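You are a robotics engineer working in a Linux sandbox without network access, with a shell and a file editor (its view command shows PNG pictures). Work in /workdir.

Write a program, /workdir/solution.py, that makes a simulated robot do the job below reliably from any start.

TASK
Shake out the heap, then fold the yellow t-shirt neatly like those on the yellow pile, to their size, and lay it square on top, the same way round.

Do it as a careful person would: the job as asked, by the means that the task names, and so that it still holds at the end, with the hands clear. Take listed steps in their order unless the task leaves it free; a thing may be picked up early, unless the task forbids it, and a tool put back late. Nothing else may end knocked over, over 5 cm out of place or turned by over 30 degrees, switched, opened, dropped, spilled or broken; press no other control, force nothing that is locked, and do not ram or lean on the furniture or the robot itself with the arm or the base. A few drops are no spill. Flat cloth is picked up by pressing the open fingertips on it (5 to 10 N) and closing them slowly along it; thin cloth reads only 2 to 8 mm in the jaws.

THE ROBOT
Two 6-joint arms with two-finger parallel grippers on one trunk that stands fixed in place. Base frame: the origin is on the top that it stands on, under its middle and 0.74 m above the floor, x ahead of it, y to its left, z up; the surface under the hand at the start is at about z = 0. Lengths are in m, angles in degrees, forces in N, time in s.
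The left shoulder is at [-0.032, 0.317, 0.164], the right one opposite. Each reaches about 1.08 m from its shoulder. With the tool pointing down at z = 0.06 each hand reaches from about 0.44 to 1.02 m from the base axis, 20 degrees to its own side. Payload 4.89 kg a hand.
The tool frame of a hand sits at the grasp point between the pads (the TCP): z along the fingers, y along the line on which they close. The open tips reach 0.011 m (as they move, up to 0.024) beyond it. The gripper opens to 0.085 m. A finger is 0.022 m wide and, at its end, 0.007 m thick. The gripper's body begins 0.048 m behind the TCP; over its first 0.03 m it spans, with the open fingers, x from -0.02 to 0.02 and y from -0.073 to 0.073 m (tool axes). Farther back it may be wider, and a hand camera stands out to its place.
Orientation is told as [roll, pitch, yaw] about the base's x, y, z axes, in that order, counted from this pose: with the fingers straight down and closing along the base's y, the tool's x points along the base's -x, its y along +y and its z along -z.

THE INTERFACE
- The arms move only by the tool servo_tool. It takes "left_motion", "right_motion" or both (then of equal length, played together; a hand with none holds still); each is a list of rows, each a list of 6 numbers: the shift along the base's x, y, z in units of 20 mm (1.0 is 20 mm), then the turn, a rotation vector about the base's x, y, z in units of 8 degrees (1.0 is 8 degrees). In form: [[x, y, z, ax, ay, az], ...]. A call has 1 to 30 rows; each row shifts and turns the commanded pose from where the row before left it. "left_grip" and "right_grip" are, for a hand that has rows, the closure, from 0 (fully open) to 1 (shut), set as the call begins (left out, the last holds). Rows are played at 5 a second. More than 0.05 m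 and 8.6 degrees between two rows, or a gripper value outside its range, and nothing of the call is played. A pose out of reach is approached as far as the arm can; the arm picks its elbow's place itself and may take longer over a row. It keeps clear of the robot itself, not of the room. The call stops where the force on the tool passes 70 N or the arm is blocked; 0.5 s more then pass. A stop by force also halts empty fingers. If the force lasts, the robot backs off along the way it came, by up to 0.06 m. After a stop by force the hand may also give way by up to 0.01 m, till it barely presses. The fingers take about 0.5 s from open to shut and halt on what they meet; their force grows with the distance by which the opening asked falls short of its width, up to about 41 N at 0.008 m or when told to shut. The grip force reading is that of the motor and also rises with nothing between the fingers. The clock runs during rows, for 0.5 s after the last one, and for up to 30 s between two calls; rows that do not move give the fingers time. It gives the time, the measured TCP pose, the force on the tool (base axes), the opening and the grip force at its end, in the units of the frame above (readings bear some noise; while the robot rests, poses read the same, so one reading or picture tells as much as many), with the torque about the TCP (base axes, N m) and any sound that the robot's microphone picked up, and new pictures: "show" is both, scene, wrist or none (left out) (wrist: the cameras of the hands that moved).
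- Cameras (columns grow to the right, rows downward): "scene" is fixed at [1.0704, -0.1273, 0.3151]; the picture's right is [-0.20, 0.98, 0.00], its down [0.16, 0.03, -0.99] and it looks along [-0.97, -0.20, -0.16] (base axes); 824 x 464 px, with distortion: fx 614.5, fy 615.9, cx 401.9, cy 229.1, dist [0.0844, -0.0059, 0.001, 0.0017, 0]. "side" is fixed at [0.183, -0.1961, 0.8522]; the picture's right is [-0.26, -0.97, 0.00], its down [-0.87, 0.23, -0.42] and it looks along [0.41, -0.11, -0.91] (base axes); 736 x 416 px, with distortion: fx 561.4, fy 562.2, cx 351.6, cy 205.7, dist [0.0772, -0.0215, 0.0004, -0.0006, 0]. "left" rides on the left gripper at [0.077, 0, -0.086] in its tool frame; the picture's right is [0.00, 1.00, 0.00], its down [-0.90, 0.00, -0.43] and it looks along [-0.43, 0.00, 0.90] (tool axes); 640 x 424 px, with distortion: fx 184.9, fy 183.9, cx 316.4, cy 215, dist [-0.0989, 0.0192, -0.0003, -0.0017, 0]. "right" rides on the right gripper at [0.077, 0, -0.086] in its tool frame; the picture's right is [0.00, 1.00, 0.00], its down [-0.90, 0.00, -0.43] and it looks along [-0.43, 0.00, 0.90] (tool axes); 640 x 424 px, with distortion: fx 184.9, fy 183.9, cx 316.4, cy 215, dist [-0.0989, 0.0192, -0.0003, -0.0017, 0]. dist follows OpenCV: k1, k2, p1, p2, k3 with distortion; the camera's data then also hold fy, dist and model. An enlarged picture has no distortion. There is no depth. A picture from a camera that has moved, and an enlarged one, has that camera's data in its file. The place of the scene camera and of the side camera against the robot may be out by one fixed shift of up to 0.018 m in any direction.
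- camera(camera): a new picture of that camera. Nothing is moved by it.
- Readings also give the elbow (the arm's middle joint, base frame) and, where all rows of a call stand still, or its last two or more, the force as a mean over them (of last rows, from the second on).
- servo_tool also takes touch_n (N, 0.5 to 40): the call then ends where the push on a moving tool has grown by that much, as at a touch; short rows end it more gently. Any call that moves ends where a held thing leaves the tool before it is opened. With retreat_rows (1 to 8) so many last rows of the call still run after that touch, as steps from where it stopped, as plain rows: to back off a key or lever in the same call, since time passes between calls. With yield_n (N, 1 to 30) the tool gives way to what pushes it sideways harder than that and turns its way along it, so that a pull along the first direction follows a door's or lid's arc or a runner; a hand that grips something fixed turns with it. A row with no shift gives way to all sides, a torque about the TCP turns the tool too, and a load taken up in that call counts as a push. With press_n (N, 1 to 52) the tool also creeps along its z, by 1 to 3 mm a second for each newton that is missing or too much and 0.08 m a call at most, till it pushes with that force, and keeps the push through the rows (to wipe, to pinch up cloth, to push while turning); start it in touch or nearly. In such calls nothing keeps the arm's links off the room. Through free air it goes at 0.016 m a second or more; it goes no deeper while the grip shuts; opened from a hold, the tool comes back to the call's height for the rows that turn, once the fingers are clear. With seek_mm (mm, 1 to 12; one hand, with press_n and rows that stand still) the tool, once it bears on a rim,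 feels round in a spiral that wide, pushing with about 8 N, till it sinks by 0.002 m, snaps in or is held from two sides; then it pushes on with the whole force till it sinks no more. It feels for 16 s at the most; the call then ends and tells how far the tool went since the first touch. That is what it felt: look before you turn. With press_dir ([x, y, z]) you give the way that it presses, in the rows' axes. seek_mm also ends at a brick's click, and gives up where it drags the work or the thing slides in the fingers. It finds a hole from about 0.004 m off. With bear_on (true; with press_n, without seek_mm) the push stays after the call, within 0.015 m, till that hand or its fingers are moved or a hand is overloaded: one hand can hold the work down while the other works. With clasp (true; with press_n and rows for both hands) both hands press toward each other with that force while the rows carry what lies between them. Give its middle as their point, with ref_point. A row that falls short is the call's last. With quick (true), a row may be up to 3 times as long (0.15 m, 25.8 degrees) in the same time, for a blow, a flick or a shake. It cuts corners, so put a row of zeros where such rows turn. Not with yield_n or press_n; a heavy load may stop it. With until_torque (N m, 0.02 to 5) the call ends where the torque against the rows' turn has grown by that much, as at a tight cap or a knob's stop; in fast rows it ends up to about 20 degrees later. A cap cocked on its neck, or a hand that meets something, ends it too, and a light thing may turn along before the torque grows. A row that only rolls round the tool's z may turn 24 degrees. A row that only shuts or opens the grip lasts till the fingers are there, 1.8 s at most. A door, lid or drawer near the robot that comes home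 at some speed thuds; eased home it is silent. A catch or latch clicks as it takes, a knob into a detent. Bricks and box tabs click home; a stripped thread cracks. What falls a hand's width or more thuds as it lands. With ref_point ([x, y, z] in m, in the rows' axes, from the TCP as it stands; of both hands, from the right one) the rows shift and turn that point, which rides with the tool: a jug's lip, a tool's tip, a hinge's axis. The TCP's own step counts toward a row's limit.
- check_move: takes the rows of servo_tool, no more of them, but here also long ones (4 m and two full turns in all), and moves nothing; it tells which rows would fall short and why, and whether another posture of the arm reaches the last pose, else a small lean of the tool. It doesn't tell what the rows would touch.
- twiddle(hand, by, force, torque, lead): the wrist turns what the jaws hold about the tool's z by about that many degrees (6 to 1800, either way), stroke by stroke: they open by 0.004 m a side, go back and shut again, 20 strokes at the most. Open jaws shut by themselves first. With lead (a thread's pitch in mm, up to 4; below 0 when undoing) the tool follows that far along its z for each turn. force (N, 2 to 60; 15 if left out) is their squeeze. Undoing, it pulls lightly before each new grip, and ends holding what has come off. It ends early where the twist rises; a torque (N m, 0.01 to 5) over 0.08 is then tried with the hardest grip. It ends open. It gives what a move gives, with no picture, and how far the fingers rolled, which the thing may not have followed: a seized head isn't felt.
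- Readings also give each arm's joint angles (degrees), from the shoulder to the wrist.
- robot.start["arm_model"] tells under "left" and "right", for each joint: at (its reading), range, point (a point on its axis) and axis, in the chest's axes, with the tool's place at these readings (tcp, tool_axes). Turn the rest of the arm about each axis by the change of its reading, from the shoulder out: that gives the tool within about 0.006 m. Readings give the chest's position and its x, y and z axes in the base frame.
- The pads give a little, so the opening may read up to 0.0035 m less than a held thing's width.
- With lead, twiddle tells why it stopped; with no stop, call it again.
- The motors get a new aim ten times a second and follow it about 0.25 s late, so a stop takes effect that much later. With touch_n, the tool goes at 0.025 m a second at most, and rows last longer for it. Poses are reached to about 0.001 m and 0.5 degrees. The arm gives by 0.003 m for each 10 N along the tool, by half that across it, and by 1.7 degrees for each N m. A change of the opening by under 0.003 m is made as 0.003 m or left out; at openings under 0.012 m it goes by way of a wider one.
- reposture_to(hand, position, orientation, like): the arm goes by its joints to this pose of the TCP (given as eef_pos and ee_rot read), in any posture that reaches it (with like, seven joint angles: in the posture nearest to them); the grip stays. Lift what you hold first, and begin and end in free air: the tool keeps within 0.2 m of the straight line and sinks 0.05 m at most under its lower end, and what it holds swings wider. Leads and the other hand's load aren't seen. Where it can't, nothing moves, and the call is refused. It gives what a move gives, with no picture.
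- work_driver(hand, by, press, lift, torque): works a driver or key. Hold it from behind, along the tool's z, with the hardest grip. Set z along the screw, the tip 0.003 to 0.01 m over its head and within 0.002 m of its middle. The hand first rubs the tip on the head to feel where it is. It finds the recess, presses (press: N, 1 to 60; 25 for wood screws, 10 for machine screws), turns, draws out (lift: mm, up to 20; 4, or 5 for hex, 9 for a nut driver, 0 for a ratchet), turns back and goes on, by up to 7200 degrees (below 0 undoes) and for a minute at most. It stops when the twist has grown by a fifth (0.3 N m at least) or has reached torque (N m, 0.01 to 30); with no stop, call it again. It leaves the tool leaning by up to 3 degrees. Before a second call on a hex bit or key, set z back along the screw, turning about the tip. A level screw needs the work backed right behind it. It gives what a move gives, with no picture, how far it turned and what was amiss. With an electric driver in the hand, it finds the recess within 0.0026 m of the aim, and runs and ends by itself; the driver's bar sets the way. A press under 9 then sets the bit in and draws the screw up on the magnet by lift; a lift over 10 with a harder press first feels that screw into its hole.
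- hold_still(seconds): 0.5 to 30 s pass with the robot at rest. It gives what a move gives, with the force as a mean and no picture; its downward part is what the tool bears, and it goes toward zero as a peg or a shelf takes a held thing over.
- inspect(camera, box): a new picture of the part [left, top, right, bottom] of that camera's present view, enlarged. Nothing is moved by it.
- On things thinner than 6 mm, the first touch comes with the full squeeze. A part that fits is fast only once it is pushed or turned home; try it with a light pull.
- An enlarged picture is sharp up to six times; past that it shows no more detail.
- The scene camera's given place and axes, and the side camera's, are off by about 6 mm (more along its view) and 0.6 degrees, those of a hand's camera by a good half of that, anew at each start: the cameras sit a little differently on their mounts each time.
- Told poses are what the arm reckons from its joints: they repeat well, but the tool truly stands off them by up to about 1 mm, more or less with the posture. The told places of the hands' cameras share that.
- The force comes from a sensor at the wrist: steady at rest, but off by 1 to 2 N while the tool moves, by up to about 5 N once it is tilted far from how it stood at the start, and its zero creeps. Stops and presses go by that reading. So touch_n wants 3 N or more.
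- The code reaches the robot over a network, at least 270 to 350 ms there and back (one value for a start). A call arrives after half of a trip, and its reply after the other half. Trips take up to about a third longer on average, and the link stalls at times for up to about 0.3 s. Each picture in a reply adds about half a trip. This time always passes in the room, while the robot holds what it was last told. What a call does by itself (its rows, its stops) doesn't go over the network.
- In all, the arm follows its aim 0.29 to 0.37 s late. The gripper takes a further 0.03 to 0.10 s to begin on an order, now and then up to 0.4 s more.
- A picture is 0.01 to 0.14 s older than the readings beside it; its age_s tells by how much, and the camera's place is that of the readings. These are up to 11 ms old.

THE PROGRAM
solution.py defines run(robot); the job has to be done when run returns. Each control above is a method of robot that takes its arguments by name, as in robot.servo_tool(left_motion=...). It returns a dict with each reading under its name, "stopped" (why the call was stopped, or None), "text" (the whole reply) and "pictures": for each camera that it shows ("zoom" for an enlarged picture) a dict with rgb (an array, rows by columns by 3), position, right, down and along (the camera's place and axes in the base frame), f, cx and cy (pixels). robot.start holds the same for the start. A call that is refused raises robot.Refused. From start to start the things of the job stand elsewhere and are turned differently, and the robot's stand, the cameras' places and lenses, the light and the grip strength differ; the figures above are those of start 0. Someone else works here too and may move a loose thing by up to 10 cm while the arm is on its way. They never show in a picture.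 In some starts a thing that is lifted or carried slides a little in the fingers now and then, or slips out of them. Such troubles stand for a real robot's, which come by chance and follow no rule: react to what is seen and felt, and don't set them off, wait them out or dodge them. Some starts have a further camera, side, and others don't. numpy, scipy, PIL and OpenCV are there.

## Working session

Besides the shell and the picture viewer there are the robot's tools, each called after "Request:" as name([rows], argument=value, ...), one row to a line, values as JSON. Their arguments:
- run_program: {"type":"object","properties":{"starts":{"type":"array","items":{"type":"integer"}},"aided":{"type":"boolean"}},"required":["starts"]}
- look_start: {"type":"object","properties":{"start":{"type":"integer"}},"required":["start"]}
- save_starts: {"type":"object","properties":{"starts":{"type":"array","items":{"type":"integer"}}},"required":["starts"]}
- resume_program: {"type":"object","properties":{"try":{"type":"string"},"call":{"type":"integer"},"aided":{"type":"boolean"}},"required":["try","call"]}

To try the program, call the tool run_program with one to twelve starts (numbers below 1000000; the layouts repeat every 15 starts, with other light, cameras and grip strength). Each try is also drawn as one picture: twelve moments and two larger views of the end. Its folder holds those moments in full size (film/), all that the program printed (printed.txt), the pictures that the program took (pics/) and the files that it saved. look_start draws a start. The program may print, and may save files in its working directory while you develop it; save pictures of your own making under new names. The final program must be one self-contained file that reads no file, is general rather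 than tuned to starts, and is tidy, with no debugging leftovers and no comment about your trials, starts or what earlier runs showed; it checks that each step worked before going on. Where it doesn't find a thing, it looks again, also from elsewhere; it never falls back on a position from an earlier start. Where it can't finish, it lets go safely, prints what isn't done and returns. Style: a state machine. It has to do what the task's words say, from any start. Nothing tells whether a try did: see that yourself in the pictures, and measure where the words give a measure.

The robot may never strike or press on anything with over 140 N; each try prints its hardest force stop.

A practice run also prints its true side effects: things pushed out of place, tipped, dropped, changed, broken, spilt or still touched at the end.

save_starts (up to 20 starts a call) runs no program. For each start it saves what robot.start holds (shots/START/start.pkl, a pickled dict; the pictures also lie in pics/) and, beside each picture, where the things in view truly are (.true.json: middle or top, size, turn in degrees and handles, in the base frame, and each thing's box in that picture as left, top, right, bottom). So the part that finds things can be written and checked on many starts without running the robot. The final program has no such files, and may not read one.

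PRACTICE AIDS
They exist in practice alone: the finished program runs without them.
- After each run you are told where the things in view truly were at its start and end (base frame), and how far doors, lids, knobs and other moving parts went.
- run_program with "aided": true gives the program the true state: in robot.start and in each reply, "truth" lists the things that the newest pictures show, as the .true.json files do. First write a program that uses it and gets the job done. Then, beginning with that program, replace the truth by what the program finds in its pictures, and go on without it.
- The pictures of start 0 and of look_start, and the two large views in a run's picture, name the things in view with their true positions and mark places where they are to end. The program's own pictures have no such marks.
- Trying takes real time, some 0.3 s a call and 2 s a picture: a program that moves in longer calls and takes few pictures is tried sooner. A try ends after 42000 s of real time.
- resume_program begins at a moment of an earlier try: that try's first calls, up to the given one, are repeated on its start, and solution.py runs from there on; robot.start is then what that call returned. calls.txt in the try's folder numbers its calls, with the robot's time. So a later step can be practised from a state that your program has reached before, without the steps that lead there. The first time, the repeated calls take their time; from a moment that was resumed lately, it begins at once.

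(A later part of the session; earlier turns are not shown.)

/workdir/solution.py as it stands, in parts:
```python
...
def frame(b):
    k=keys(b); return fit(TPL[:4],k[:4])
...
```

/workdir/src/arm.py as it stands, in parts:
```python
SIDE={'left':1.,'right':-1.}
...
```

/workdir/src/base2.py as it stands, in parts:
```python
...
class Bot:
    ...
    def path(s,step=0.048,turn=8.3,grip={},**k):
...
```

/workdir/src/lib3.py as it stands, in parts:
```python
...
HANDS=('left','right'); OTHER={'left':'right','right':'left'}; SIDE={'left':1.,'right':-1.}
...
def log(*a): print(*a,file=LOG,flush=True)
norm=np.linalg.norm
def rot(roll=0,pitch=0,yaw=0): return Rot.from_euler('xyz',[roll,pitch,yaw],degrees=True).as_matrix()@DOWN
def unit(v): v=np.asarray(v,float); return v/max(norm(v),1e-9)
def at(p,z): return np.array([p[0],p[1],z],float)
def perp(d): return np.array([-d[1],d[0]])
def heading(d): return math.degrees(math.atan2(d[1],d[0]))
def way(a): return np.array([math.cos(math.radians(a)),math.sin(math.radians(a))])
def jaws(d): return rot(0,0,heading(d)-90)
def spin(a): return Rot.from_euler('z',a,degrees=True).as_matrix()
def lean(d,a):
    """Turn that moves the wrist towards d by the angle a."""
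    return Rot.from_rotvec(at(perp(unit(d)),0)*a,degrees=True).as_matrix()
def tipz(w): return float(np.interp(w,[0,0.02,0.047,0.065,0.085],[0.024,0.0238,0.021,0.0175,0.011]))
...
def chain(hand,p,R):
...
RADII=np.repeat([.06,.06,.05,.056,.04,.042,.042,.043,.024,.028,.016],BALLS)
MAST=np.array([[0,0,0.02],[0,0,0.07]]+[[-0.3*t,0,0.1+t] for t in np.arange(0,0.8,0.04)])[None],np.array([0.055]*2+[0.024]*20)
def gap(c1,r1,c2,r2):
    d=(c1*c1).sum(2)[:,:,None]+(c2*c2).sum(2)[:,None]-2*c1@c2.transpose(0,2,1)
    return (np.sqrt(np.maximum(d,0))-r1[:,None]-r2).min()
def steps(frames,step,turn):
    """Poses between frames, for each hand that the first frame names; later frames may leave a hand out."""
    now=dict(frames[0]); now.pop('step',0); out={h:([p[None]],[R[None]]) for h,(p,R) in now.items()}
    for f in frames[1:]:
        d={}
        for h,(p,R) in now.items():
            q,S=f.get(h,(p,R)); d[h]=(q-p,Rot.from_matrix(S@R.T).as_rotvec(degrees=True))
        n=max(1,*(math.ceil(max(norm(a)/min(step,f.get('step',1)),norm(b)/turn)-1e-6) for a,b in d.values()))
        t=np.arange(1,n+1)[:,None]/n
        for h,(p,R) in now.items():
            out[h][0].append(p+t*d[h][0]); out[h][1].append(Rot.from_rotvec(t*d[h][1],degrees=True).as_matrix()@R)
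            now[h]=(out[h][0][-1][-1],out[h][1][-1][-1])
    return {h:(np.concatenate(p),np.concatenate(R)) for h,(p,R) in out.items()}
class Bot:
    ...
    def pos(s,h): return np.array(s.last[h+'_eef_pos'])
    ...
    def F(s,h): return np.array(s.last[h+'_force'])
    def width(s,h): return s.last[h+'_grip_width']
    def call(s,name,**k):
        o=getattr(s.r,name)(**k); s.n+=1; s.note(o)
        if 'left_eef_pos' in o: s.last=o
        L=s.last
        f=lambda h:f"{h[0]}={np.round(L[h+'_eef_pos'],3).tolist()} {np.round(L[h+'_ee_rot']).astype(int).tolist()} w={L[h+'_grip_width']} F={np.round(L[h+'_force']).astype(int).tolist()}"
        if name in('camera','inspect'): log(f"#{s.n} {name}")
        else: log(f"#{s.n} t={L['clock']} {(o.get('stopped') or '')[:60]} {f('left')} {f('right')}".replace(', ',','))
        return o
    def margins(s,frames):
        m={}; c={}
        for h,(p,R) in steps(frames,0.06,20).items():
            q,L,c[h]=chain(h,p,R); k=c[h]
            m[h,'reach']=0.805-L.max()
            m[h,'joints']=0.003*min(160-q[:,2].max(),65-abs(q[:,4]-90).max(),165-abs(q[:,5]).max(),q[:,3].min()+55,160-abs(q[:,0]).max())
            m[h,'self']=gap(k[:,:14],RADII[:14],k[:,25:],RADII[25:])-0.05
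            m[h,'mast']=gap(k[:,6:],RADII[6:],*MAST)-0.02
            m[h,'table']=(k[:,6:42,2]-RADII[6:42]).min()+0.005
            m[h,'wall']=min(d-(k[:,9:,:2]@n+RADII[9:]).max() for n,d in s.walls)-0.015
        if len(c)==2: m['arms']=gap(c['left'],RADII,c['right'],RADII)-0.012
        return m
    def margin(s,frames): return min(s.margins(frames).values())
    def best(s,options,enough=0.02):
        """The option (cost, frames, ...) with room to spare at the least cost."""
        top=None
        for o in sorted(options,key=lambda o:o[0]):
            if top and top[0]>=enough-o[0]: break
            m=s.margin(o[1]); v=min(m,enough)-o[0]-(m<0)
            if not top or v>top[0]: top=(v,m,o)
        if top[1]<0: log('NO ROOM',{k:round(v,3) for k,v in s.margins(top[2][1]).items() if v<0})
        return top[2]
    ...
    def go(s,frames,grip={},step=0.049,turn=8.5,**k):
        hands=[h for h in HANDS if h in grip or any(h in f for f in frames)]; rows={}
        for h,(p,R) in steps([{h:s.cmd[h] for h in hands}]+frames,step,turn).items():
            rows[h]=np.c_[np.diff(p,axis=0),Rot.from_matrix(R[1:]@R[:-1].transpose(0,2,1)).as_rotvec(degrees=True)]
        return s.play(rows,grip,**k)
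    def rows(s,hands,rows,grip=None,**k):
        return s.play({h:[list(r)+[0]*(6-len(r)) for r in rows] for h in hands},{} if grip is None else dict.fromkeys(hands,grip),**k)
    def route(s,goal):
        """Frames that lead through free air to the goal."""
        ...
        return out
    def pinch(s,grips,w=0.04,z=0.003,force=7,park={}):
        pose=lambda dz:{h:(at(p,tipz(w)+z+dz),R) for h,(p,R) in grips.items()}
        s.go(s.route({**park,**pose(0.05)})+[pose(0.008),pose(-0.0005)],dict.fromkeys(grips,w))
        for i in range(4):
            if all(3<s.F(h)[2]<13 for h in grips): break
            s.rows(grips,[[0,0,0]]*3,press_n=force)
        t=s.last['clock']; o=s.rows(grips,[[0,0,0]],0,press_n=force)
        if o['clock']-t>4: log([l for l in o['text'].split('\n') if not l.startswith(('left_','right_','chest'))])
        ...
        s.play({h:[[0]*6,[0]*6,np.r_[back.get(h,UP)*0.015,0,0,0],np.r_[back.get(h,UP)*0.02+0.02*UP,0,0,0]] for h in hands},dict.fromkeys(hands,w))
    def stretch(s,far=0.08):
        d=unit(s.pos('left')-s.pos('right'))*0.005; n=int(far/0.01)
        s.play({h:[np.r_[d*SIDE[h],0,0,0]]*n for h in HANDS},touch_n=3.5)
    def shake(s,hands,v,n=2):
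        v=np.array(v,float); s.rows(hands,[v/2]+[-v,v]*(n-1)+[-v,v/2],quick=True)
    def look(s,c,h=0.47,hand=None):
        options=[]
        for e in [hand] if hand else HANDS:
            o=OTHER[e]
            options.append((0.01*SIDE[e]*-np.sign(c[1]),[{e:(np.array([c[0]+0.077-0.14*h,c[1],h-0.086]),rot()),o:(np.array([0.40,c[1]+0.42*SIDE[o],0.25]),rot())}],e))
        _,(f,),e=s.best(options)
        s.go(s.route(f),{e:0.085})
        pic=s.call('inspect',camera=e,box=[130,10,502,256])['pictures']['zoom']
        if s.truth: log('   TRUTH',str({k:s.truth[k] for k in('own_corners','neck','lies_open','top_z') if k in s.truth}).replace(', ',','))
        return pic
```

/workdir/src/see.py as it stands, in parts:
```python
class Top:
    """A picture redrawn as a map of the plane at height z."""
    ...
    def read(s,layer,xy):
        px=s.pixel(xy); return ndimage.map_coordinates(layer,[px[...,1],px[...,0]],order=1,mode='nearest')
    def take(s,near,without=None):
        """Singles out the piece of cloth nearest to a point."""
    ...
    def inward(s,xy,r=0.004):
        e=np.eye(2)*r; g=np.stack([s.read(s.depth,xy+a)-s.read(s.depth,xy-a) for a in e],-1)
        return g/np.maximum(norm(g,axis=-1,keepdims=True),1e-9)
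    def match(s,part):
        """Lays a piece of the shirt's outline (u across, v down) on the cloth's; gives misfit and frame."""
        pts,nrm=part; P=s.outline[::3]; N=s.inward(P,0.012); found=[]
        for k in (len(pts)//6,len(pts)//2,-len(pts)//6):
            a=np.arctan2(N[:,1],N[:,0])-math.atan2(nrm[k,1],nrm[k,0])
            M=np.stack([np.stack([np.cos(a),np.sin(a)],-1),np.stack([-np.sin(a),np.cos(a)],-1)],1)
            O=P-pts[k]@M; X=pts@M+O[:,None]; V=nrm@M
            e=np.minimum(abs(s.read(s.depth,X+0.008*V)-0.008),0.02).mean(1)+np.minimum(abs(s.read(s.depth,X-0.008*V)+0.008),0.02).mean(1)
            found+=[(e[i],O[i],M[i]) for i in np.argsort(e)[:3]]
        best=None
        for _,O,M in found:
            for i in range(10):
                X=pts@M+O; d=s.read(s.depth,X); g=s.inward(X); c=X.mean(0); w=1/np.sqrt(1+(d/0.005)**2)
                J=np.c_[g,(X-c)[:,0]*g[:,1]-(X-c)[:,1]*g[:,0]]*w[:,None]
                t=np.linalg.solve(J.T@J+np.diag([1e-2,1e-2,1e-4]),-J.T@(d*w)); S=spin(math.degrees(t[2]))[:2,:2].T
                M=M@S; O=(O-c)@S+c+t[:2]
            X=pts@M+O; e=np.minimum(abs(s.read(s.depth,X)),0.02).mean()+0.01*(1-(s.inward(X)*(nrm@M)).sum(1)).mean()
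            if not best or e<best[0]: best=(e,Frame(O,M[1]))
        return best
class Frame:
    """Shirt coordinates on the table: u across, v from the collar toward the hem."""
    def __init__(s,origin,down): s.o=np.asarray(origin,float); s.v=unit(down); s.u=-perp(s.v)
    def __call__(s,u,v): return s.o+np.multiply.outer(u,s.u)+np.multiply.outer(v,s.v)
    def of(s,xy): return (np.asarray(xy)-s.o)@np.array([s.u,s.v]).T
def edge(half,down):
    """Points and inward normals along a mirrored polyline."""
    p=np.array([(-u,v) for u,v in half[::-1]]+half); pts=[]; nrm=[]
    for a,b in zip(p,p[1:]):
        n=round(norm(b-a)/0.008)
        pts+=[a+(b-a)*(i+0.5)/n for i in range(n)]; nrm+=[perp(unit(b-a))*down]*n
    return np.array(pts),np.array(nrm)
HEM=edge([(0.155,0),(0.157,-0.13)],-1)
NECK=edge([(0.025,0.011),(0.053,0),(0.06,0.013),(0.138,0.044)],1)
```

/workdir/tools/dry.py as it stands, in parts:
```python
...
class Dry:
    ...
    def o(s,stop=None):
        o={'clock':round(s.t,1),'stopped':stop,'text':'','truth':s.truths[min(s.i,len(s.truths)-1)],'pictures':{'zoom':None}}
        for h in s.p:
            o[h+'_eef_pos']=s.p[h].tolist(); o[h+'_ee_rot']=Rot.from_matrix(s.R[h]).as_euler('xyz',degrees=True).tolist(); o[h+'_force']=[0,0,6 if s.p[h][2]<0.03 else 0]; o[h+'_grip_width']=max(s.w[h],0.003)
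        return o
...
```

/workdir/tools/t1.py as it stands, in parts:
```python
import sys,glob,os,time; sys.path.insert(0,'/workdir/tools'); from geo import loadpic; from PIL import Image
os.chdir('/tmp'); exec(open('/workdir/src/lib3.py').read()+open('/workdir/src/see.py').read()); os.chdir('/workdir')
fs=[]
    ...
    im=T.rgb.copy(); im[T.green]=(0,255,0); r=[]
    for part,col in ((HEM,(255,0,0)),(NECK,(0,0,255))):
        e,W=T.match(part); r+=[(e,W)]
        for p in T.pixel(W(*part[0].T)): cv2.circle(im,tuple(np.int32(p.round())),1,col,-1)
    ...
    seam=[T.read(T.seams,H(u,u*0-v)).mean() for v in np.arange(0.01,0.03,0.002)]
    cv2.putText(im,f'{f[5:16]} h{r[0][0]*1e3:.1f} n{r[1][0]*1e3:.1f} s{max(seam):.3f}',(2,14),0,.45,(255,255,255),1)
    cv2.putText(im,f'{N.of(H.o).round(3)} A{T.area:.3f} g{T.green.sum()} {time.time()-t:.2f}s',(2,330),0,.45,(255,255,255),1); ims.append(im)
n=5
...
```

View /workdir/view/o.png

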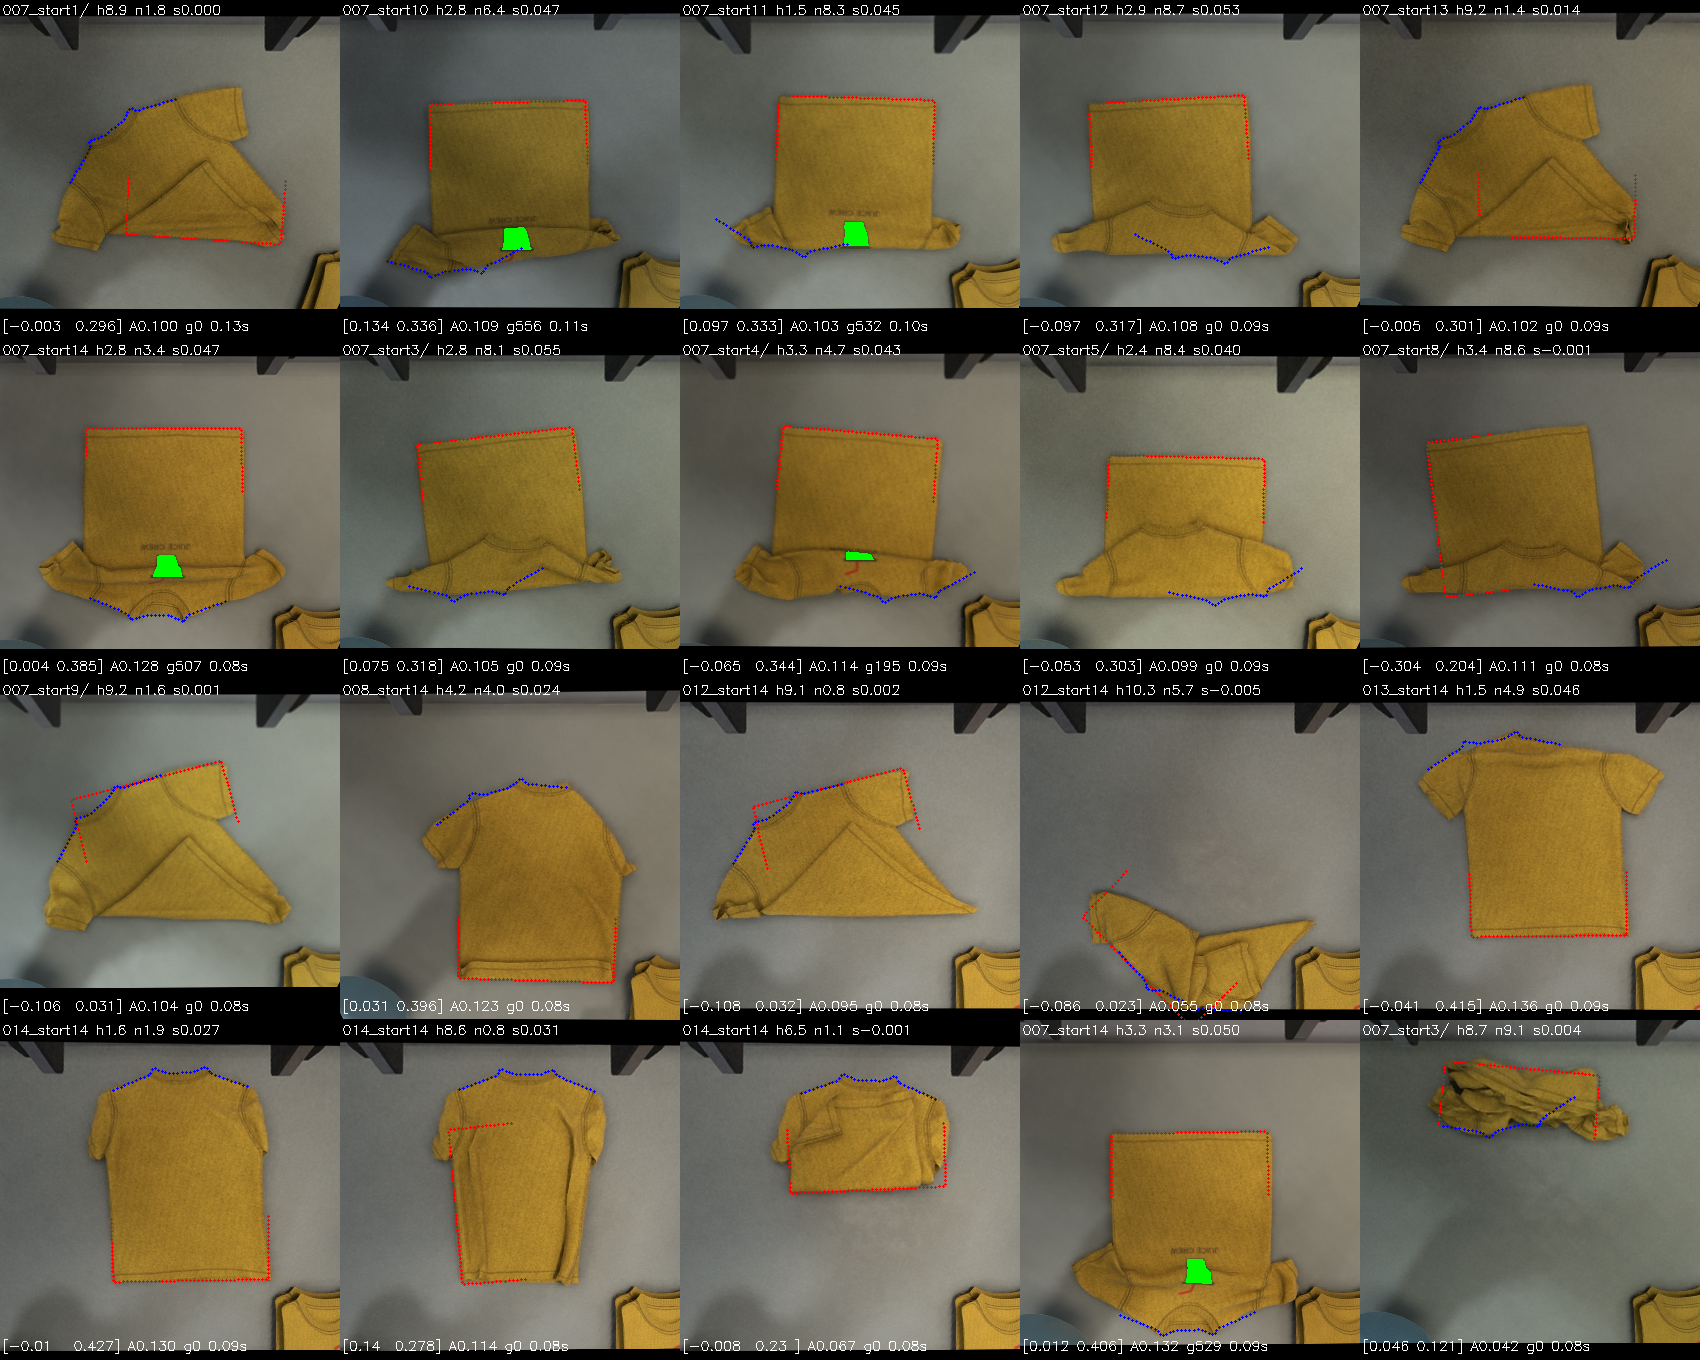

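```bash
cd /workdir; python - <<'E'
s=open('src/see.py').read()
s=s.replace("def match(s,part):","def match(s,part,seam):")
a=s.index("        best=None\n        for _,O,M in found:"); b=s.index("class Frame:")
s=s[:a]+'''        fits=[s.settle(part,Frame(O,M[1])) for _,O,M in found]
        return min(((e+0.004*np.clip(1-s.seam(W,seam)/0.025,0,1),W) for e,W in fits),key=lambda f:f[0])
    def seam(s,W,line): return max(s.read(s.seams,W(line[:,0],line[:,1]+dv)).mean() for dv in np.arange(-0.008,0.009,0.002))
    def settle(s,part,W):
        pts,nrm=part; O,M=W.o,np.array([W.u,W.v])
        for i in range(12):
            X=pts@M+O; d=s.read(s.depth,X); g=s.inward(X); c=X.mean(0); w=1/np.sqrt(1+(d/0.005)**2)
            J=np.c_[g,(X-c)[:,0]*g[:,1]-(X-c)[:,1]*g[:,0]]*w[:,None]
            t=np.linalg.solve(J.T@J+np.diag([1e-2,1e-2,1e-4]),-J.T@(d*w)); S=spin(math.degrees(t[2]))[:2,:2].T
            M=M@S; O=(O-c)@S+c+t[:2]
        X=pts@M+O
        return np.minimum(abs(s.read(s.depth,X)),0.02).mean()+0.01*(1-(s.inward(X)*(nrm@M)).sum(1)).mean(),Frame(O,M[1])
    def rim(s,start,d,far=0.3):
        """How far the cloth reaches from a point along d."""
        t=np.arange(0,far,0.001); inside=np.nonzero(s.read(s.depth,start+t[:,None]*d)>0)[0]
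        return t[inside[-1]] if len(inside) else 0.
    def tip(s,p,r=0.035):
        near=s.xy[s.mask]; near=near[norm(near-p,axis=1)<r]
        return unit(near.mean(0)-p)
'''+s[b:]
s=s.replace("HEM=edge([(0.155,0),(0.157,-0.13)],-1)","HEM=edge([(0.157,0),(0.159,-0.12)],-1)\nHEM_SEAM=np.array([(u,-0.018) for u in np.linspace(-0.13,0.13,40)])\nNECK_SEAM=np.array([(u,0.031-4.2*u*u) for u in np.linspace(-0.05,0.05,25)])\nCOLLAR=edge([(0.025,0.011),(0.053,0),(0.06,0.013),(0.08,0.021)],1)")
open('src/see.py','w').write(s)
s=open('tools/t1.py').read()
s=s.replace("for part,col in ((HEM,(255,0,0)),(NECK,(0,0,255))):","for part,sm,col in ((HEM,HEM_SEAM,(255,0,0)),(NECK,NECK_SEAM,(0,0,255))):").replace("T.match(part)","T.match(part,sm)").replace("s{max(seam):.3f}","s{T.seam(H,HEM_SEAM):.3f} {T.seam(N,NECK_SEAM):.3f}")
s=s.replace("cv2.putText(im,f'{N.of","print(f[5:17],f'h{r[0][0]*1e3:.1f} n{r[1][0]*1e3:.1f} s{T.seam(H,HEM_SEAM):.3f} {T.seam(N,NECK_SEAM):.3f}',N.of(H.o).round(3))\n    cv2.putText(im,f'{N.of")
open('tools/t1.py','w').write(s)
s=open('src/lib3.py').read()
a=s.index("    def margins(s,frames):"); b=s.index("    def best(s,")
s=s[:a]+'''    def own(s,h,p,R):
        q,L,k=chain(h,p,R); m={}
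        m['reach']=0.805-L
        m['joints']=0.003*np.min([160-q[:,2],65-abs(q[:,4]-90),165-abs(q[:,5]),q[:,3]+55,160-abs(q[:,0])],0)
        m['self']=gap(k[:,:14],RADII[:14],k[:,25:],RADII[25:])-0.05
        m['mast']=gap(k[:,6:],RADII[6:],*MAST)-0.02
        m['table']=(k[:,6:42,2]-RADII[6:42]).min(1)+0.01
        m['wall']=np.min([d-(k[:,9:,:2]@n+RADII[9:]).max(1) for n,d in s.walls],0)-0.015
        return m,k,q
    def margins(s,frames):
        m={}; c={}
        for h,(p,R) in steps(frames,0.06,20).items():
            e,c[h],q=s.own(h,p,R); m.update({(h,k):v.min() for k,v in e.items()})
        if len(c)==2: m['arms']=gap(c['left'],RADII,c['right'],RADII).min()-0.012
        return m
    def margin(s,frames): return min(s.margins(frames).values())
    def ease(s,frames):
        """Leans the tools about their tips where the arms need the room; gives the cost and the new frames."""
        if s.margin(frames)>0.008: return 0.,frames
        now=frames[0]; dense=[now]
        for f in frames[1:]:
            st=steps([now,{h:f[h] for h in HANDS if h in f}],0.1,40)
            dense+=[{**f,**{h:(st[h][0][i],st[h][1][i]) for h in HANDS}} for i in range(1,len(st['left'][0]))]; now=dense[-1]
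        size=norm(LEANS,axis=1); change=norm(LEANS[:,None]-LEANS,axis=2); change=1e-4*change+1e-5*change**2
        total=np.where(size[:,None]+size>0,9.,0); trail=[]
        for f in dense[1:]:
            pose={}; own={}; k={}
            for h in HANDS:
                p,R=f[h]; S=LEANINGS@R; pose[h]=(p+0.024*(R[:,2]-S[:,:,2]),S)
                m,k[h],_=s.own(h,*pose[h]); own[h]=np.min(list(m.values()),0)
            m=np.minimum(own['left'][:,None],own['right'])
            a,b=(np.nonzero(own[h]>min(0,own[h].max()-0.01))[0] for h in HANDS); i,j=np.repeat(a,len(b)),np.tile(b,len(a))
            both=np.full(m.shape,-0.05); both[i,j]=gap(k['left'][i,14:],RADII[14:],k['right'][j,14:],RADII[14:])-0.012
            one=total[:,None,:]+change[:,:,None]; two=one.min(0)[:,:,None]+change
            trail.append((one.argmin(0),two.argmin(1),pose))
            total=two.min(1)+5e-5*(size[:,None]+size)+3*np.maximum(0.01-np.minimum(m,both),0)
        i,j=np.unravel_index(total.argmin(),total.shape); cost=total.min()
        for n in range(len(trail),0,-1):
            first,second,pose=trail[n-1]
            dense[n]={**dense[n],**{h:(pose[h][0][e],pose[h][1][e]) for h,e in zip(HANDS,(i,j))}}
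            j=second[i,j]; i=first[i,j]
        return cost*0.1,dense
    def choose(s,options,tries=3):
        """The best of the options (cost, frames, ...), its tools leant as needed."""
        rated=sorted(((o[0]+max(0.01-s.margin(o[1]),0)+3*max(0.004-s.margin(o[1][:1]),0),i) for i,o in enumerate(options))); top=None
        for _,i in rated[:tries]:
            cost,frames=s.ease(options[i][1]); m=s.margin(frames); cost+=options[i][0]+(m<0)*(1-m)
            if not top or cost<top[0]: top=(cost,frames,*options[i][2:])
            if frames is options[i][1]: break
        if top[0]>1: log('NO ROOM',{k:round(float(v),3) for k,v in s.margins(top[1]).items() if v<0})
        return top
'''+s[b:]
s=s.replace("    return (np.sqrt(np.maximum(d,0))-r1[:,None]-r2).min()","    return (np.sqrt(np.maximum(d,0))-r1[:,None]-r2).min((1,2))\nLEANS=np.array([(a,c) for a in range(-45,46,15) for c in range(-45,46,15) if math.hypot(a,c)<50])\nLEANINGS=Rot.from_rotvec(np.c_[LEANS,0*LEANS[:,0]],degrees=True).as_matrix()\ndef pose(xy,z,R): return at(xy,z)-0.024*R[:,2],R")
s=s.replace("now=dict(frames[0]); now.pop('step',0); out=","now={h:frames[0][h] for h in HANDS if h in frames[0]}; out=")
a=s.index("    def pinch(s,"); b=s.index("    def stretch(")
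s=s[:a]+'''    def pinch(s,frame,hands,w=0.04,force=7):
        """frame: the poses with the shut tips on the cloth."""
        def over(dz): return {h:(frame[h][0]+frame[h][1][:,2]*(0.024-tipz(w))+UP*dz,frame[h][1]) for h in hands}
        s.go(s.route({**{h:frame[h] for h in HANDS},**over(0.05)})+[over(0.008),over(-0.0012)],dict.fromkeys(hands,w))
        for i in range(4):
            if all(3<s.F(h)[2]<14 for h in hands): break
            s.rows(hands,[[0,0,0]]*3,press_n=force)
        s.rows(hands,[[0,0,0]],0,press_n=force)
        return [s.width(h) for h in hands]
    def release(s,hands,w=0.035):
        back=lambda a,b:{h:(s.cmd[h][0]-a*s.cmd[h][1][:,2]+b*UP,s.cmd[h][1]) for h in hands}
        s.go([{},{},back(0.018,0),back(0.035,0.025)],dict.fromkeys(hands,w))
'''+s[b:]
a=s.index("    def look(s,")
s=s[:a]+'''    def look(s,c,h=0.54,z=0.004):
        options=[]
        for e in HANDS:
            o=OTHER[e]
            for dy in (0.42,0.55):
                options.append((0.004*SIDE[e]*-np.sign(c[1])+0.01*dy,[{e:(np.array([c[0]+0.077-0.15*h,c[1],h-0.086]),rot()),o:(np.array([0.42,c[1]+dy*SIDE[o],0.25]),rot())}],e))
        _,(f,),e=s.best(options)
        s.go(s.route(f),{e:0.085})
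        pic=s.call('inspect',camera=e,box=[130,10,502,256])['pictures']['zoom']
        if s.truth: log('   TRUTH',str({k:s.truth[k] for k in('own_corners','neck','lies_open','top_z') if k in s.truth}).replace(', ',','))
        return Top(pic,c,z=z)
'''
open('src/lib3.py','w').write(s)
E
python tools/t1.py '007_start1*:2' '007_start[34589]:2' 008_start14:-1 012_start14:-4 012_start14:-3 013_start14:-1 014_start14:-5 014_start14:-3 014_start14:-2 007_start14:-1 007_start3:-1
cat > src/prim4.py <<'E'
def grips(points,closing,z):
    """All ways for the two hands to pinch two points: (cost, hands in the points' order, tool axes)."""
    for hs in (HANDS,HANDS[::-1]):
        if (points[0]-points[1])[1]*SIDE[hs[0]]<-0.6*norm(points[0]-points[1]): continue
        for flips in itertools.product((1,-1),repeat=2):
            Rs=[jaws(f*d) for f,d in zip(flips,closing)]
            yield 0.001*sum(norm(R-rot()) for R in Rs),hs,Rs
def swing(d,e,near=0): return (heading(e)-heading(d)-near+180)%360-180+near
def hang(b,points,closing,depth,lays,w=0.04,slack=0.02,give=0.06):
    """Holds the cloth up by two points, shakes it and lays it out. lays: (cost, end of the hands' middle, direction, side of the first point)."""
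    P=points; l=norm(P[0]-P[1])-slack; options=[]
    for cost,hs,Rs in grips(P,closing,0.003):
        for c,end,d,sign in lays:
            e=sign*perp(d); a=swing(P[0]-P[1],e)
            if e[1]*SIDE[hs[0]]<-0.2 or abs(a)>130: continue
            def line(m,z,part=1,l=l): return {h:pose(m+s*l/2*(spin(a*(part-1))[:2,:2]@e),z,spin(a*part)@R) for h,s,R in zip(hs,(1,-1),Rs)}
            m0=(P[0]+P[1])/2; start=end-d*(depth+0.03); mid=end-d*depth*0.5
            fr=[line(m0,0.003,0,l+slack),line(m0,0.1,0),line((m0+mid)/2,depth*0.7,0.5),{**line(mid,depth+0.04),'top':1},line(start,depth+0.03),line(start,depth),line(end-0.03*d,0.025),line(end,0.008)]
            options.append((cost+c,fr,hs,d,e))
    _,fr,hs,d,e=b.choose(options)
    ws=b.pinch(fr[0],hs,w)
    if min(ws)<0.001: b.release(hs); return False
    n=max(i for i,f in enumerate(fr) if 'top' in f)+1
    b.go(fr[1:n]); b.stretch(give); b.shake(HANDS,at(d,0)*0.1)
    more=(norm(b.pos('left')-b.pos('right'))-norm(fr[n-1]['left'][0]-fr[n-1]['right'][0])-0.012)/2
    b.go([{h:(f[h][0]+at(e,0)*s*more,f[h][1]) for h,s in zip(hs,(1,-1))} for f in fr[n:]])
    b.release(hs); return True
def fold(b,P,Q,w=0.035,z=0.003,tilt=35,force=7,high=0.8,land=0.012):
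    """Pinches the points P across their way and lays them over to Q."""
    options=[]; ds=[unit(q-p) for p,q in zip(P,Q)]
    for cost,hs,Rs in grips(P,ds,z):
        fr=[{} for i in range(5)]
        for h,R,p,q,d in zip(hs,Rs,P,Q,ds):
            L=norm(q-p)/2
            for f,(t,up,part) in zip(fr,[(0,z,0),(0.2,z+0.012+0.35*L,0),(1,land+0.008+high*L,0.3),(1.75,land+0.01+0.3*L,0.8),(2,land,1)]):
                f[h]=pose(p+t*L*d,up,lean(d,tilt*part)@R)
        options.append((cost,fr,hs))
    _,fr,hs=b.choose(options)
    ws=b.pinch(fr[0],hs,w,force)
    b.go(fr[1:],step=0.03); b.release(hs,0.03)
    return ws
def carry(b,P,closing,d0,pile,by,length,w=0.045,z=0.012,force=9,tilt=50):
    """P: corners of the packet; by: 'collar' or 'fold'; pile: frame with v from its collar end."""
    options=[]; l=norm(P[0]-P[1]); m0=(P[0]+P[1])/2; H=0.042
    d,end=(-pile.v,pile(0,0.05)) if by=='collar' else (pile.v,pile(0,0.205))
    a=swing(d0,d); e=unit(P[0]-P[1]); hangs=length-(0.045 if by=='collar' else 0.02); log('carry turn',a)
    for cost,hs,Rs in grips(P,closing,z):
        def line(m,z,part=1,t=0,step=1): return {'step':step,**{h:pose(m+s*l/2*(spin(a*part)[:2,:2]@e),z,lean(d,t)@spin(a*part)@R) for h,s,R in zip(hs,(1,-1),Rs)}}
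        start=end-d*hangs; m1=m0+d0*hangs*0.8
        fr=[line(m0,z,0),line(m0+d0*0.01,z+0.04,0,0,0.02),line(m1,hangs+0.02,0,0,0.03),line(m1,H+hangs+0.06,0),{**line(start,H+hangs+0.05,1,0,0.03),'top':1},
            line(start,H+hangs+0.005,1,0,0.012),line(end-0.04*d,H+0.06,1,tilt*0.8,0.025),line(end,H+0.025,1,tilt,0.012)]
        options.append((cost,fr,hs))
    _,fr,hs=b.choose(options,4)
    ws=b.pinch(fr[0],hs,w,force); n=max(i for i,f in enumerate(fr) if 'top' in f)+1
    b.go(fr[1:n],show='both'); b.go(fr[n:],show='wrist'); b.release(hs,0.03)
    b.go([{h:(f[h][0]+UP*0.05,f[h][1]) for h in hs} for f in fr[:n:-1]])
E
cat > src/e11.py <<'E'
X=np.array([1.,0]); C=np.array([0.46,0.10])
def unheap(b,T,foot):
    m=T.middle; o=T.outline
    p=o[np.argmax(norm(o-m,axis=1)+0.3*(o-m)@unit(m-[0.06,0.42]))]; d=T.tip(p); p=p+d*0.016; options=[]
    for f in (1,-1):
        R=jaws(f*d); park=(np.array([0.42,-0.45,0.3]),rot())
        options.append((0.001*norm(R-rot()),[{'left':pose(p,0.003,R),'right':park},{'left':pose(p,0.2,R)},{'left':pose([0.46,0.36],0.53,rot()),'top':1},{'left':pose([0.46,0.36],0.45,rot())},{'left':pose([0.46,-0.1],0.01,rot())}]))
    _,fr=b.choose(options); n=max(i for i,f in enumerate(fr) if 'top' in f)+1
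    if min(b.pinch(fr[0],['left'],0.047))<0.001: b.release(['left']); return
    b.go(fr[1:n]); b.shake(['left'],[0,0.12,0],3); b.go(fr[n:]); b.release(['left'])
    T=b.look(C); T.take(C,foot); o=T.outline
    p=o[np.argmin(o[:,1])]; q=o[np.argmax(norm(o-p,axis=1))]; ds=[T.tip(p),T.tip(q)]; log('line',p,q,norm(p-q))
    hang(b,[p+0.016*ds[0],q+0.016*ds[1]],ds,0.32,[(0,np.array([0.33,0.11]),-X,1)],0.047,0.01,0.12)
def run(robot):
    b=Bot(robot); c=np.array(b.truth['centre'][:2]); variant=VAR.get(round(c[0],3),0); log('variant',variant)
    foot=np.array([[0.262,-0.07],[0.262,-0.3],[0,-0.3],[0,-0.07]])
    T=b.look(c+[0.05,0],0.45); T.take(c,foot); unheap(b,T,foot)
    for i in range(4):
        T=b.look(C); T.take(C,foot); (eh,H),(en,N)=T.match(HEM,HEM_SEAM),T.match(NECK,NECK_SEAM); g=T.green.sum(); rel=N.of(H.o)
        log('see',round(eh,4),round(en,4),rel.round(3),g,'hem dir',heading(H.v),'neck dir',heading(N.v))
        if eh<0.0045 and en<0.005 and abs(rel[0])<0.025 and rel[1]>0.405 and g<50: break
        if i==3: return
        if eh<0.0045:
            down=g<50; s=np.sign(H.u[1]); d=X*np.sign(H.v[0])*(1 if down else -1)
            hang(b,[H(s*0.141,-0.016),H(-s*0.141,-0.016)],[H.u,H.u],0.41,[(0,np.array([0.47,0.09])+0.195*d,d,d[0])])
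        elif en<0.004:
            down=g<50; s=np.sign(N.u[1]); d=-X*np.sign(N.v[0])*(1 if down else -1)
            hang(b,[N(s*0.127,0.054),N(-s*0.127,0.054)],[N.u,N.u],0.375,[(0,np.array([0.47,0.09])+0.165*d,d,d[0])])
        else: unheap(b,T,foot)
    W=Frame(N.o,H.o-N.o); L=norm(H.o-N.o); hw=0.088; w=0.035
    for s in (1,-1):
        uv=W.of(T.outline)*[s,1]; k=np.argmax(np.where((uv[:,1]>0.06)&(uv[:,1]<0.2),uv[:,0]-0.3*abs(uv[:,1]-0.11),-1)); v=uv[k,1]+0.012*(uv[k,0]>0.21)
        G=[(T.rim(W(0,v),s*W.u)-0.014,v),(T.rim(W(0,L-0.02),s*W.u)-0.012,L-0.02)]; log('side',G)
        log(fold(b,[W(s*u,v) for u,v in G],[W(s*(2*hw+0.008+w-u),v) for u,v in G],w))
        T=b.look(C); T.take(C,foot)
        e,N=min((T.settle(COLLAR,Frame(W(s*du,0),W.v)) for du in (0,0.015,0.03)),key=lambda f:f[0]); W=Frame(N.o,W.v); L=T.rim(W(0,0.3),W.v)+0.3
        log('strip',round(e,4),L,[(round(T.rim(W(0,v),W.u),3),round(T.rim(W(0,v),-W.u),3)) for v in (0.05,0.13,0.22,0.31,0.4)])
    G=[s*(T.rim(W(0,L-0.03),s*W.u)-0.022) for s in (1,-1)]
    log(fold(b,[W(u,L-0.013) for u in G],[W(s*0.068,2*0.222+0.012+0.04-(L-0.013)) for s in (1,-1)],0.04,0.006,25,8,land=0.02))
    T=b.look(C,z=0.012); T.take(C,foot); e,N=T.settle(COLLAR,Frame(W(0,0.015),W.v)); W=Frame(N.o,W.v); L=T.rim(W(0,0.1),W.v)+0.1
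    log('packet',round(e,4),L,[(round(T.rim(W(0,v),W.u),3),round(T.rim(W(0,v),-W.u),3)) for v in (0.05,0.1,0.15,0.2)])
    pc=np.array(b.pile['centre'][:2]); pv=-way(b.pile['yaw']+90); pile=Frame(pc-pv*0.1145,pv)
    if variant%2: carry(b,[W(s*(T.rim(W(0,L-0.03),s*W.u)-0.02),L-0.016) for s in (1,-1)],[W.v,W.v],-W.v,pile,'fold',L,tilt=0)
    else: carry(b,[W(s*(T.rim(W(0,0.06),s*W.u)-0.02),0.042) for s in (1,-1)],[W.v,W.v],W.v,pile,'collar',L)
    b.look(pc+[0.03,0],0.4,0.05)
VAR={0.374:0,0.375:1,0.379:2,0.386:3,0.39:4,0.409:5,0.323:6,0.292:7,0.282:8,0.276:9,0.269:10,0.275:11}
E
cat src/lib3.py src/see.py src/prim4.py src/e11.py > solution.py
cat > /tmp/d.py <<'E'
import sys,os,time; sys.path.insert(0,'/workdir/tools'); os.chdir('/tmp')
from dry import *
exec(open('/workdir/solution.py').read())
r=Dry([0.431,0.12,0.384],[0.4,-0.3,0.25],[[]]); b=Bot(r); t=time.time()
hang(b,[np.array([0.46,-0.1]),np.array([0.46,0.3])],[np.array([0,1.])]*2,0.32,[(0,np.array([0.33,0.11]),-X,1)],0.047,0.01,0.12); log(time.time()-t)
H=Frame([0.62,0.1],X); s=np.sign(H.u[1]); d=X
hang(b,[H(s*0.141,-0.016),H(-s*0.141,-0.016)],[H.u,H.u],0.41,[(0,np.array([0.47,0.09])+0.195*d,d,d[0])]); log(time.time()-t)
W=Frame([0.255,0.09],X); L=0.425; hw=.088; w=.035
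for s in (1,-1):
    G=[(0.23,0.12),(0.146,0.405)]; fold(b,[W(s*u,v) for u,v in G],[W(s*(2*hw+0.008+w-u),v) for u,v in G],w); log(time.time()-t)
fold(b,[W(u,L-0.013) for u in (0.068,-0.068)],[W(s*0.068,2*0.222+0.012+0.04-(L-0.013)) for s in (1,-1)],0.04,0.006,25,8,land=0.02); log(time.time()-t)
pile=Frame([0.25,-0.18],-X); L=0.225
carry(b,[W(s*0.07,L-0.016) for s in (1,-1)],[W.v,W.v],-W.v,pile,'fold',L,tilt=0); log(time.time()-t)
b.look([0.17,-0.18],0.4) if 0 else 0
carry(b,[W(s*0.07,0.042) for s in (1,-1)],[W.v,W.v],W.v,pile,'collar',L); log(time.time()-t)
E
sed -i "s/s.p\[h\]\[2\]<0.03 else/s.p[h][2]<0.04 else/" tools/dry.py; python /tmp/d.py; cut -c1-150 /tmp/log.txt | grep -v TRUTH | sed 's/ F=\[[0-9,]*\]//g; s/w=[0-9.]*//g'
```

```text
007_start1/p h10.4 n1.8 s0.020 0.038 [-0.182  0.238]
007_start10/ h2.0 n7.7 s0.046 0.044 [0.125 0.352]
007_start11/ h1.3 n11.7 s0.045 0.004 [0.096 0.333]
007_start12/ h2.0 n12.7 s0.052 -0.003 [-0.096  0.317]
007_start13/ h10.6 n1.4 s0.013 0.040 [-0.003  0.3  ]
007_start14/ h1.8 n3.4 s0.046 0.036 [0.005 0.385]
007_start3/p h1.9 n11.7 s0.056 0.003 [0.076 0.318]
007_start4/p h2.3 n8.8 s0.043 -0.002 [-0.062  0.343]
007_start5/p h1.6 n9.3 s0.040 0.024 [-0.084  0.026]
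007_start8/p h2.8 n9.5 s0.055 0.028 [-0.086  0.026]
007_start9/p h11.5 n1.6 s0.014 0.035 [-0.173  0.241]
008_start14/ h4.6 n4.6 s0.025 0.033 [-0.008  0.399]
012_start14/ h11.9 n0.8 s0.003 0.044 [-0.107  0.031]
012_start14/ h13.9 n9.7 s-0.005 -0.004 [-0.087  0.024]
013_start14/ h1.4 n5.3 s0.043 0.022 [-0.042  0.416]
014_start14/ h1.7 n1.9 s0.026 0.040 [-0.011  0.427]
014_start14/ h8.5 n0.8 s0.032 0.034 [0.14  0.275]
014_start14/ h10.4 n1.1 s-0.002 0.034 [-0.009  0.229]
007_start14/ h2.4 n3.1 s0.048 0.028 [0.015 0.406]
007_start3/p h11.5 n9.2 s0.079 0.046 [0.033 0.112]
#1 t=3.1  l=[0.46,0.3,0.023] [0,0,0]  r=[0.46,-0.1,0.023] [0,0,0] 
#2 t=4.4  l=[0.46,0.3,0.023] [0,0,0]  r=[0.46,-0.1,0.023] [0,0,0] 
#3 t=7.7  l=[0.49,0.305,0.386] [0,0,0]  r=[0.49,-0.085,0.386] [0,0,0] 
#4 t=11.2 touch l=[0.49,0.32,0.386] [0,0,0]  r=[0.49,-0.1,0.386] [0,0,0] 
#5 t=13.3  l=[0.49,0.32,0.386] [0,0,0]  r=[0.49,-0.1,0.386] [0,0,0] 
#6 t=17.6  l=[0.33,0.314,0.032] [0,0,0]  r=[0.33,-0.094,0.032] [0,0,0] 
#7 t=19.5  l=[0.33,0.314,0.092] [0,0,0]  r=[0.33,-0.094,0.092] [0,0,0] 
0.45654964447021484
#8 t=22.6  l=[0.604,0.241,0.024] [0,0,0]  r=[0.604,-0.041,0.024] [0,0,0] 
#9 t=23.9  l=[0.604,0.241,0.024] [0,0,0]  r=[0.604,-0.041,0.024] [0,0,0] 
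#10 t=27.4  l=[0.46,0.221,0.476] [0,0,0]  r=[0.46,-0.041,0.476] [0,0,0] 
#11 t=29.7 touch l=[0.46,0.236,0.476] [0,0,0]  r=[0.46,-0.056,0.476] [0,0,0] 
#12 t=31.8  l=[0.46,0.236,0.476] [0,0,0]  r=[0.46,-0.056,0.476] [0,0,0] 
#13 t=36.7  l=[0.665,0.23,0.032] [0,0,0]  r=[0.665,-0.05,0.032] [0,0,0] 
#14 t=38.6  l=[0.665,0.23,0.092] [0,0,0]  r=[0.665,-0.05,0.092] [0,0,0] 
0.48851847648620605
#15 t=42.5  l=[0.375,-0.14,0.024] [0,0,0]  r=[0.66,-0.056,0.024] [0,0,0] 
#16 t=43.8  l=[0.375,-0.14,0.024] [0,0,0]  r=[0.66,-0.056,0.024] [0,0,0] 
#17 t=47.5  l=[0.375,0.115,0.033] [-35,0,0]  r=[0.66,0.031,0.033] [-35,0,0] 
#18 t=49.4  l=[0.375,0.135,0.087] [-35,0,0]  r=[0.66,0.051,0.087] [-35,0,0] 
0.5218710899353027
#19 t=55.7  l=[0.66,0.236,0.026] [0,0,0]  r=[0.375,0.32,0.026] [0,0,0] 
#20 t=57.0  l=[0.66,0.236,0.026] [0,0,0]  r=[0.375,0.32,0.026] [0,0,0] 
#21 t=60.7  l=[0.66,0.149,0.033] [35,0,0]  r=[0.375,0.065,0.033] [35,0,0] 
#22 t=62.6  l=[0.66,0.129,0.087] [35,0,0]  r=[0.375,0.045,0.087] [35,0,0] 
0.5668258666992188
NO ROOM {('left', 'wall'): -0.005, ('right', 'wall'): -0.005}
NO ROOM {('left', 'wall'): np.float64(-0.005), ('right', 'wall'): np.float64(-0.005)}
#23 t=66.9  l=[0.667,0.158,0.028] [0,0,-90]  r=[0.667,0.022,0.028] [0,0,90] 
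#24 t=68.2  l=[0.667,0.158,0.028] [0,0,-90]  r=[0.667,0.022,0.028] [0,0,90] 
#25 t=72.9  l=[0.329,0.158,0.044] [25,0,-90]  r=[0.329,0.022,0.044] [-25,0,90] 
#26 t=74.8  l=[0.314,0.158,0.1] [25,0,-90]  r=[0.314,0.022,0.1] [-25,0,90] 
0.8361923694610596
carry turn 0.0
#27 t=77.5  l=[0.464,0.16,0.034] [0,0,-90]  r=[0.464,0.02,0.034] [0,0,90] 
#28 t=78.8  l=[0.464,0.16,0.034] [0,0,-90]  r=[0.464,0.02,0.034] [0,0,90] 
#29 t=85.1  l=[0.25,-0.11,0.323] [0,0,-90]  r=[0.25,-0.25,0.323] [0,0,90] 
#30 t=90.2  l=[0.051,-0.104,0.091] [-15,-15,-88]  r=[0.039,-0.238,0.089] [-17,30,86] 
#31 t=92.1  l=[0.06,-0.095,0.149] [-15,-15,-88]  r=[0.03,-0.221,0.143] [-17,30,86] 
#32 t=95.0  l=[0.195,-0.11,0.278] [0,0,-90]  r=[0.195,-0.25,0.278] [0,0,90] 
1.60066819190979
carry turn 0.0
#33 t=98.1  l=[0.297,0.16,0.034] [0,0,-90]  r=[0.297,0.02,0.034] [0,0,90] 
#34 t=99.4  l=[0.297,0.16,0.034] [0,0,-90]  r=[0.297,0.02,0.034] [0,0,90] 
#35 t=106.5  l=[0.043,-0.095,0.298] [0,0,-90]  r=[0.043,-0.235,0.298] [0,0,90] 
#36 t=107.8  l=[0.02,-0.11,0.298] [0,0,-90]  r=[0.02,-0.25,0.298] [0,0,90] 
#37 t=112.5  l=[0.218,-0.106,0.084] [-50,-15,-90]  r=[0.214,-0.245,0.088] [35,15,88] 
#38 t=114.4  l=[0.245,-0.1,0.13] [-50,-15,-90]  r=[0.234,-0.239,0.141] [35,15,88] 
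#39 t=116.9  l=[0.072,-0.104,0.258] [-13,-15,-90]  r=[0.066,-0.244,0.259] [-2,15,88] 
2.3880043029785156
```

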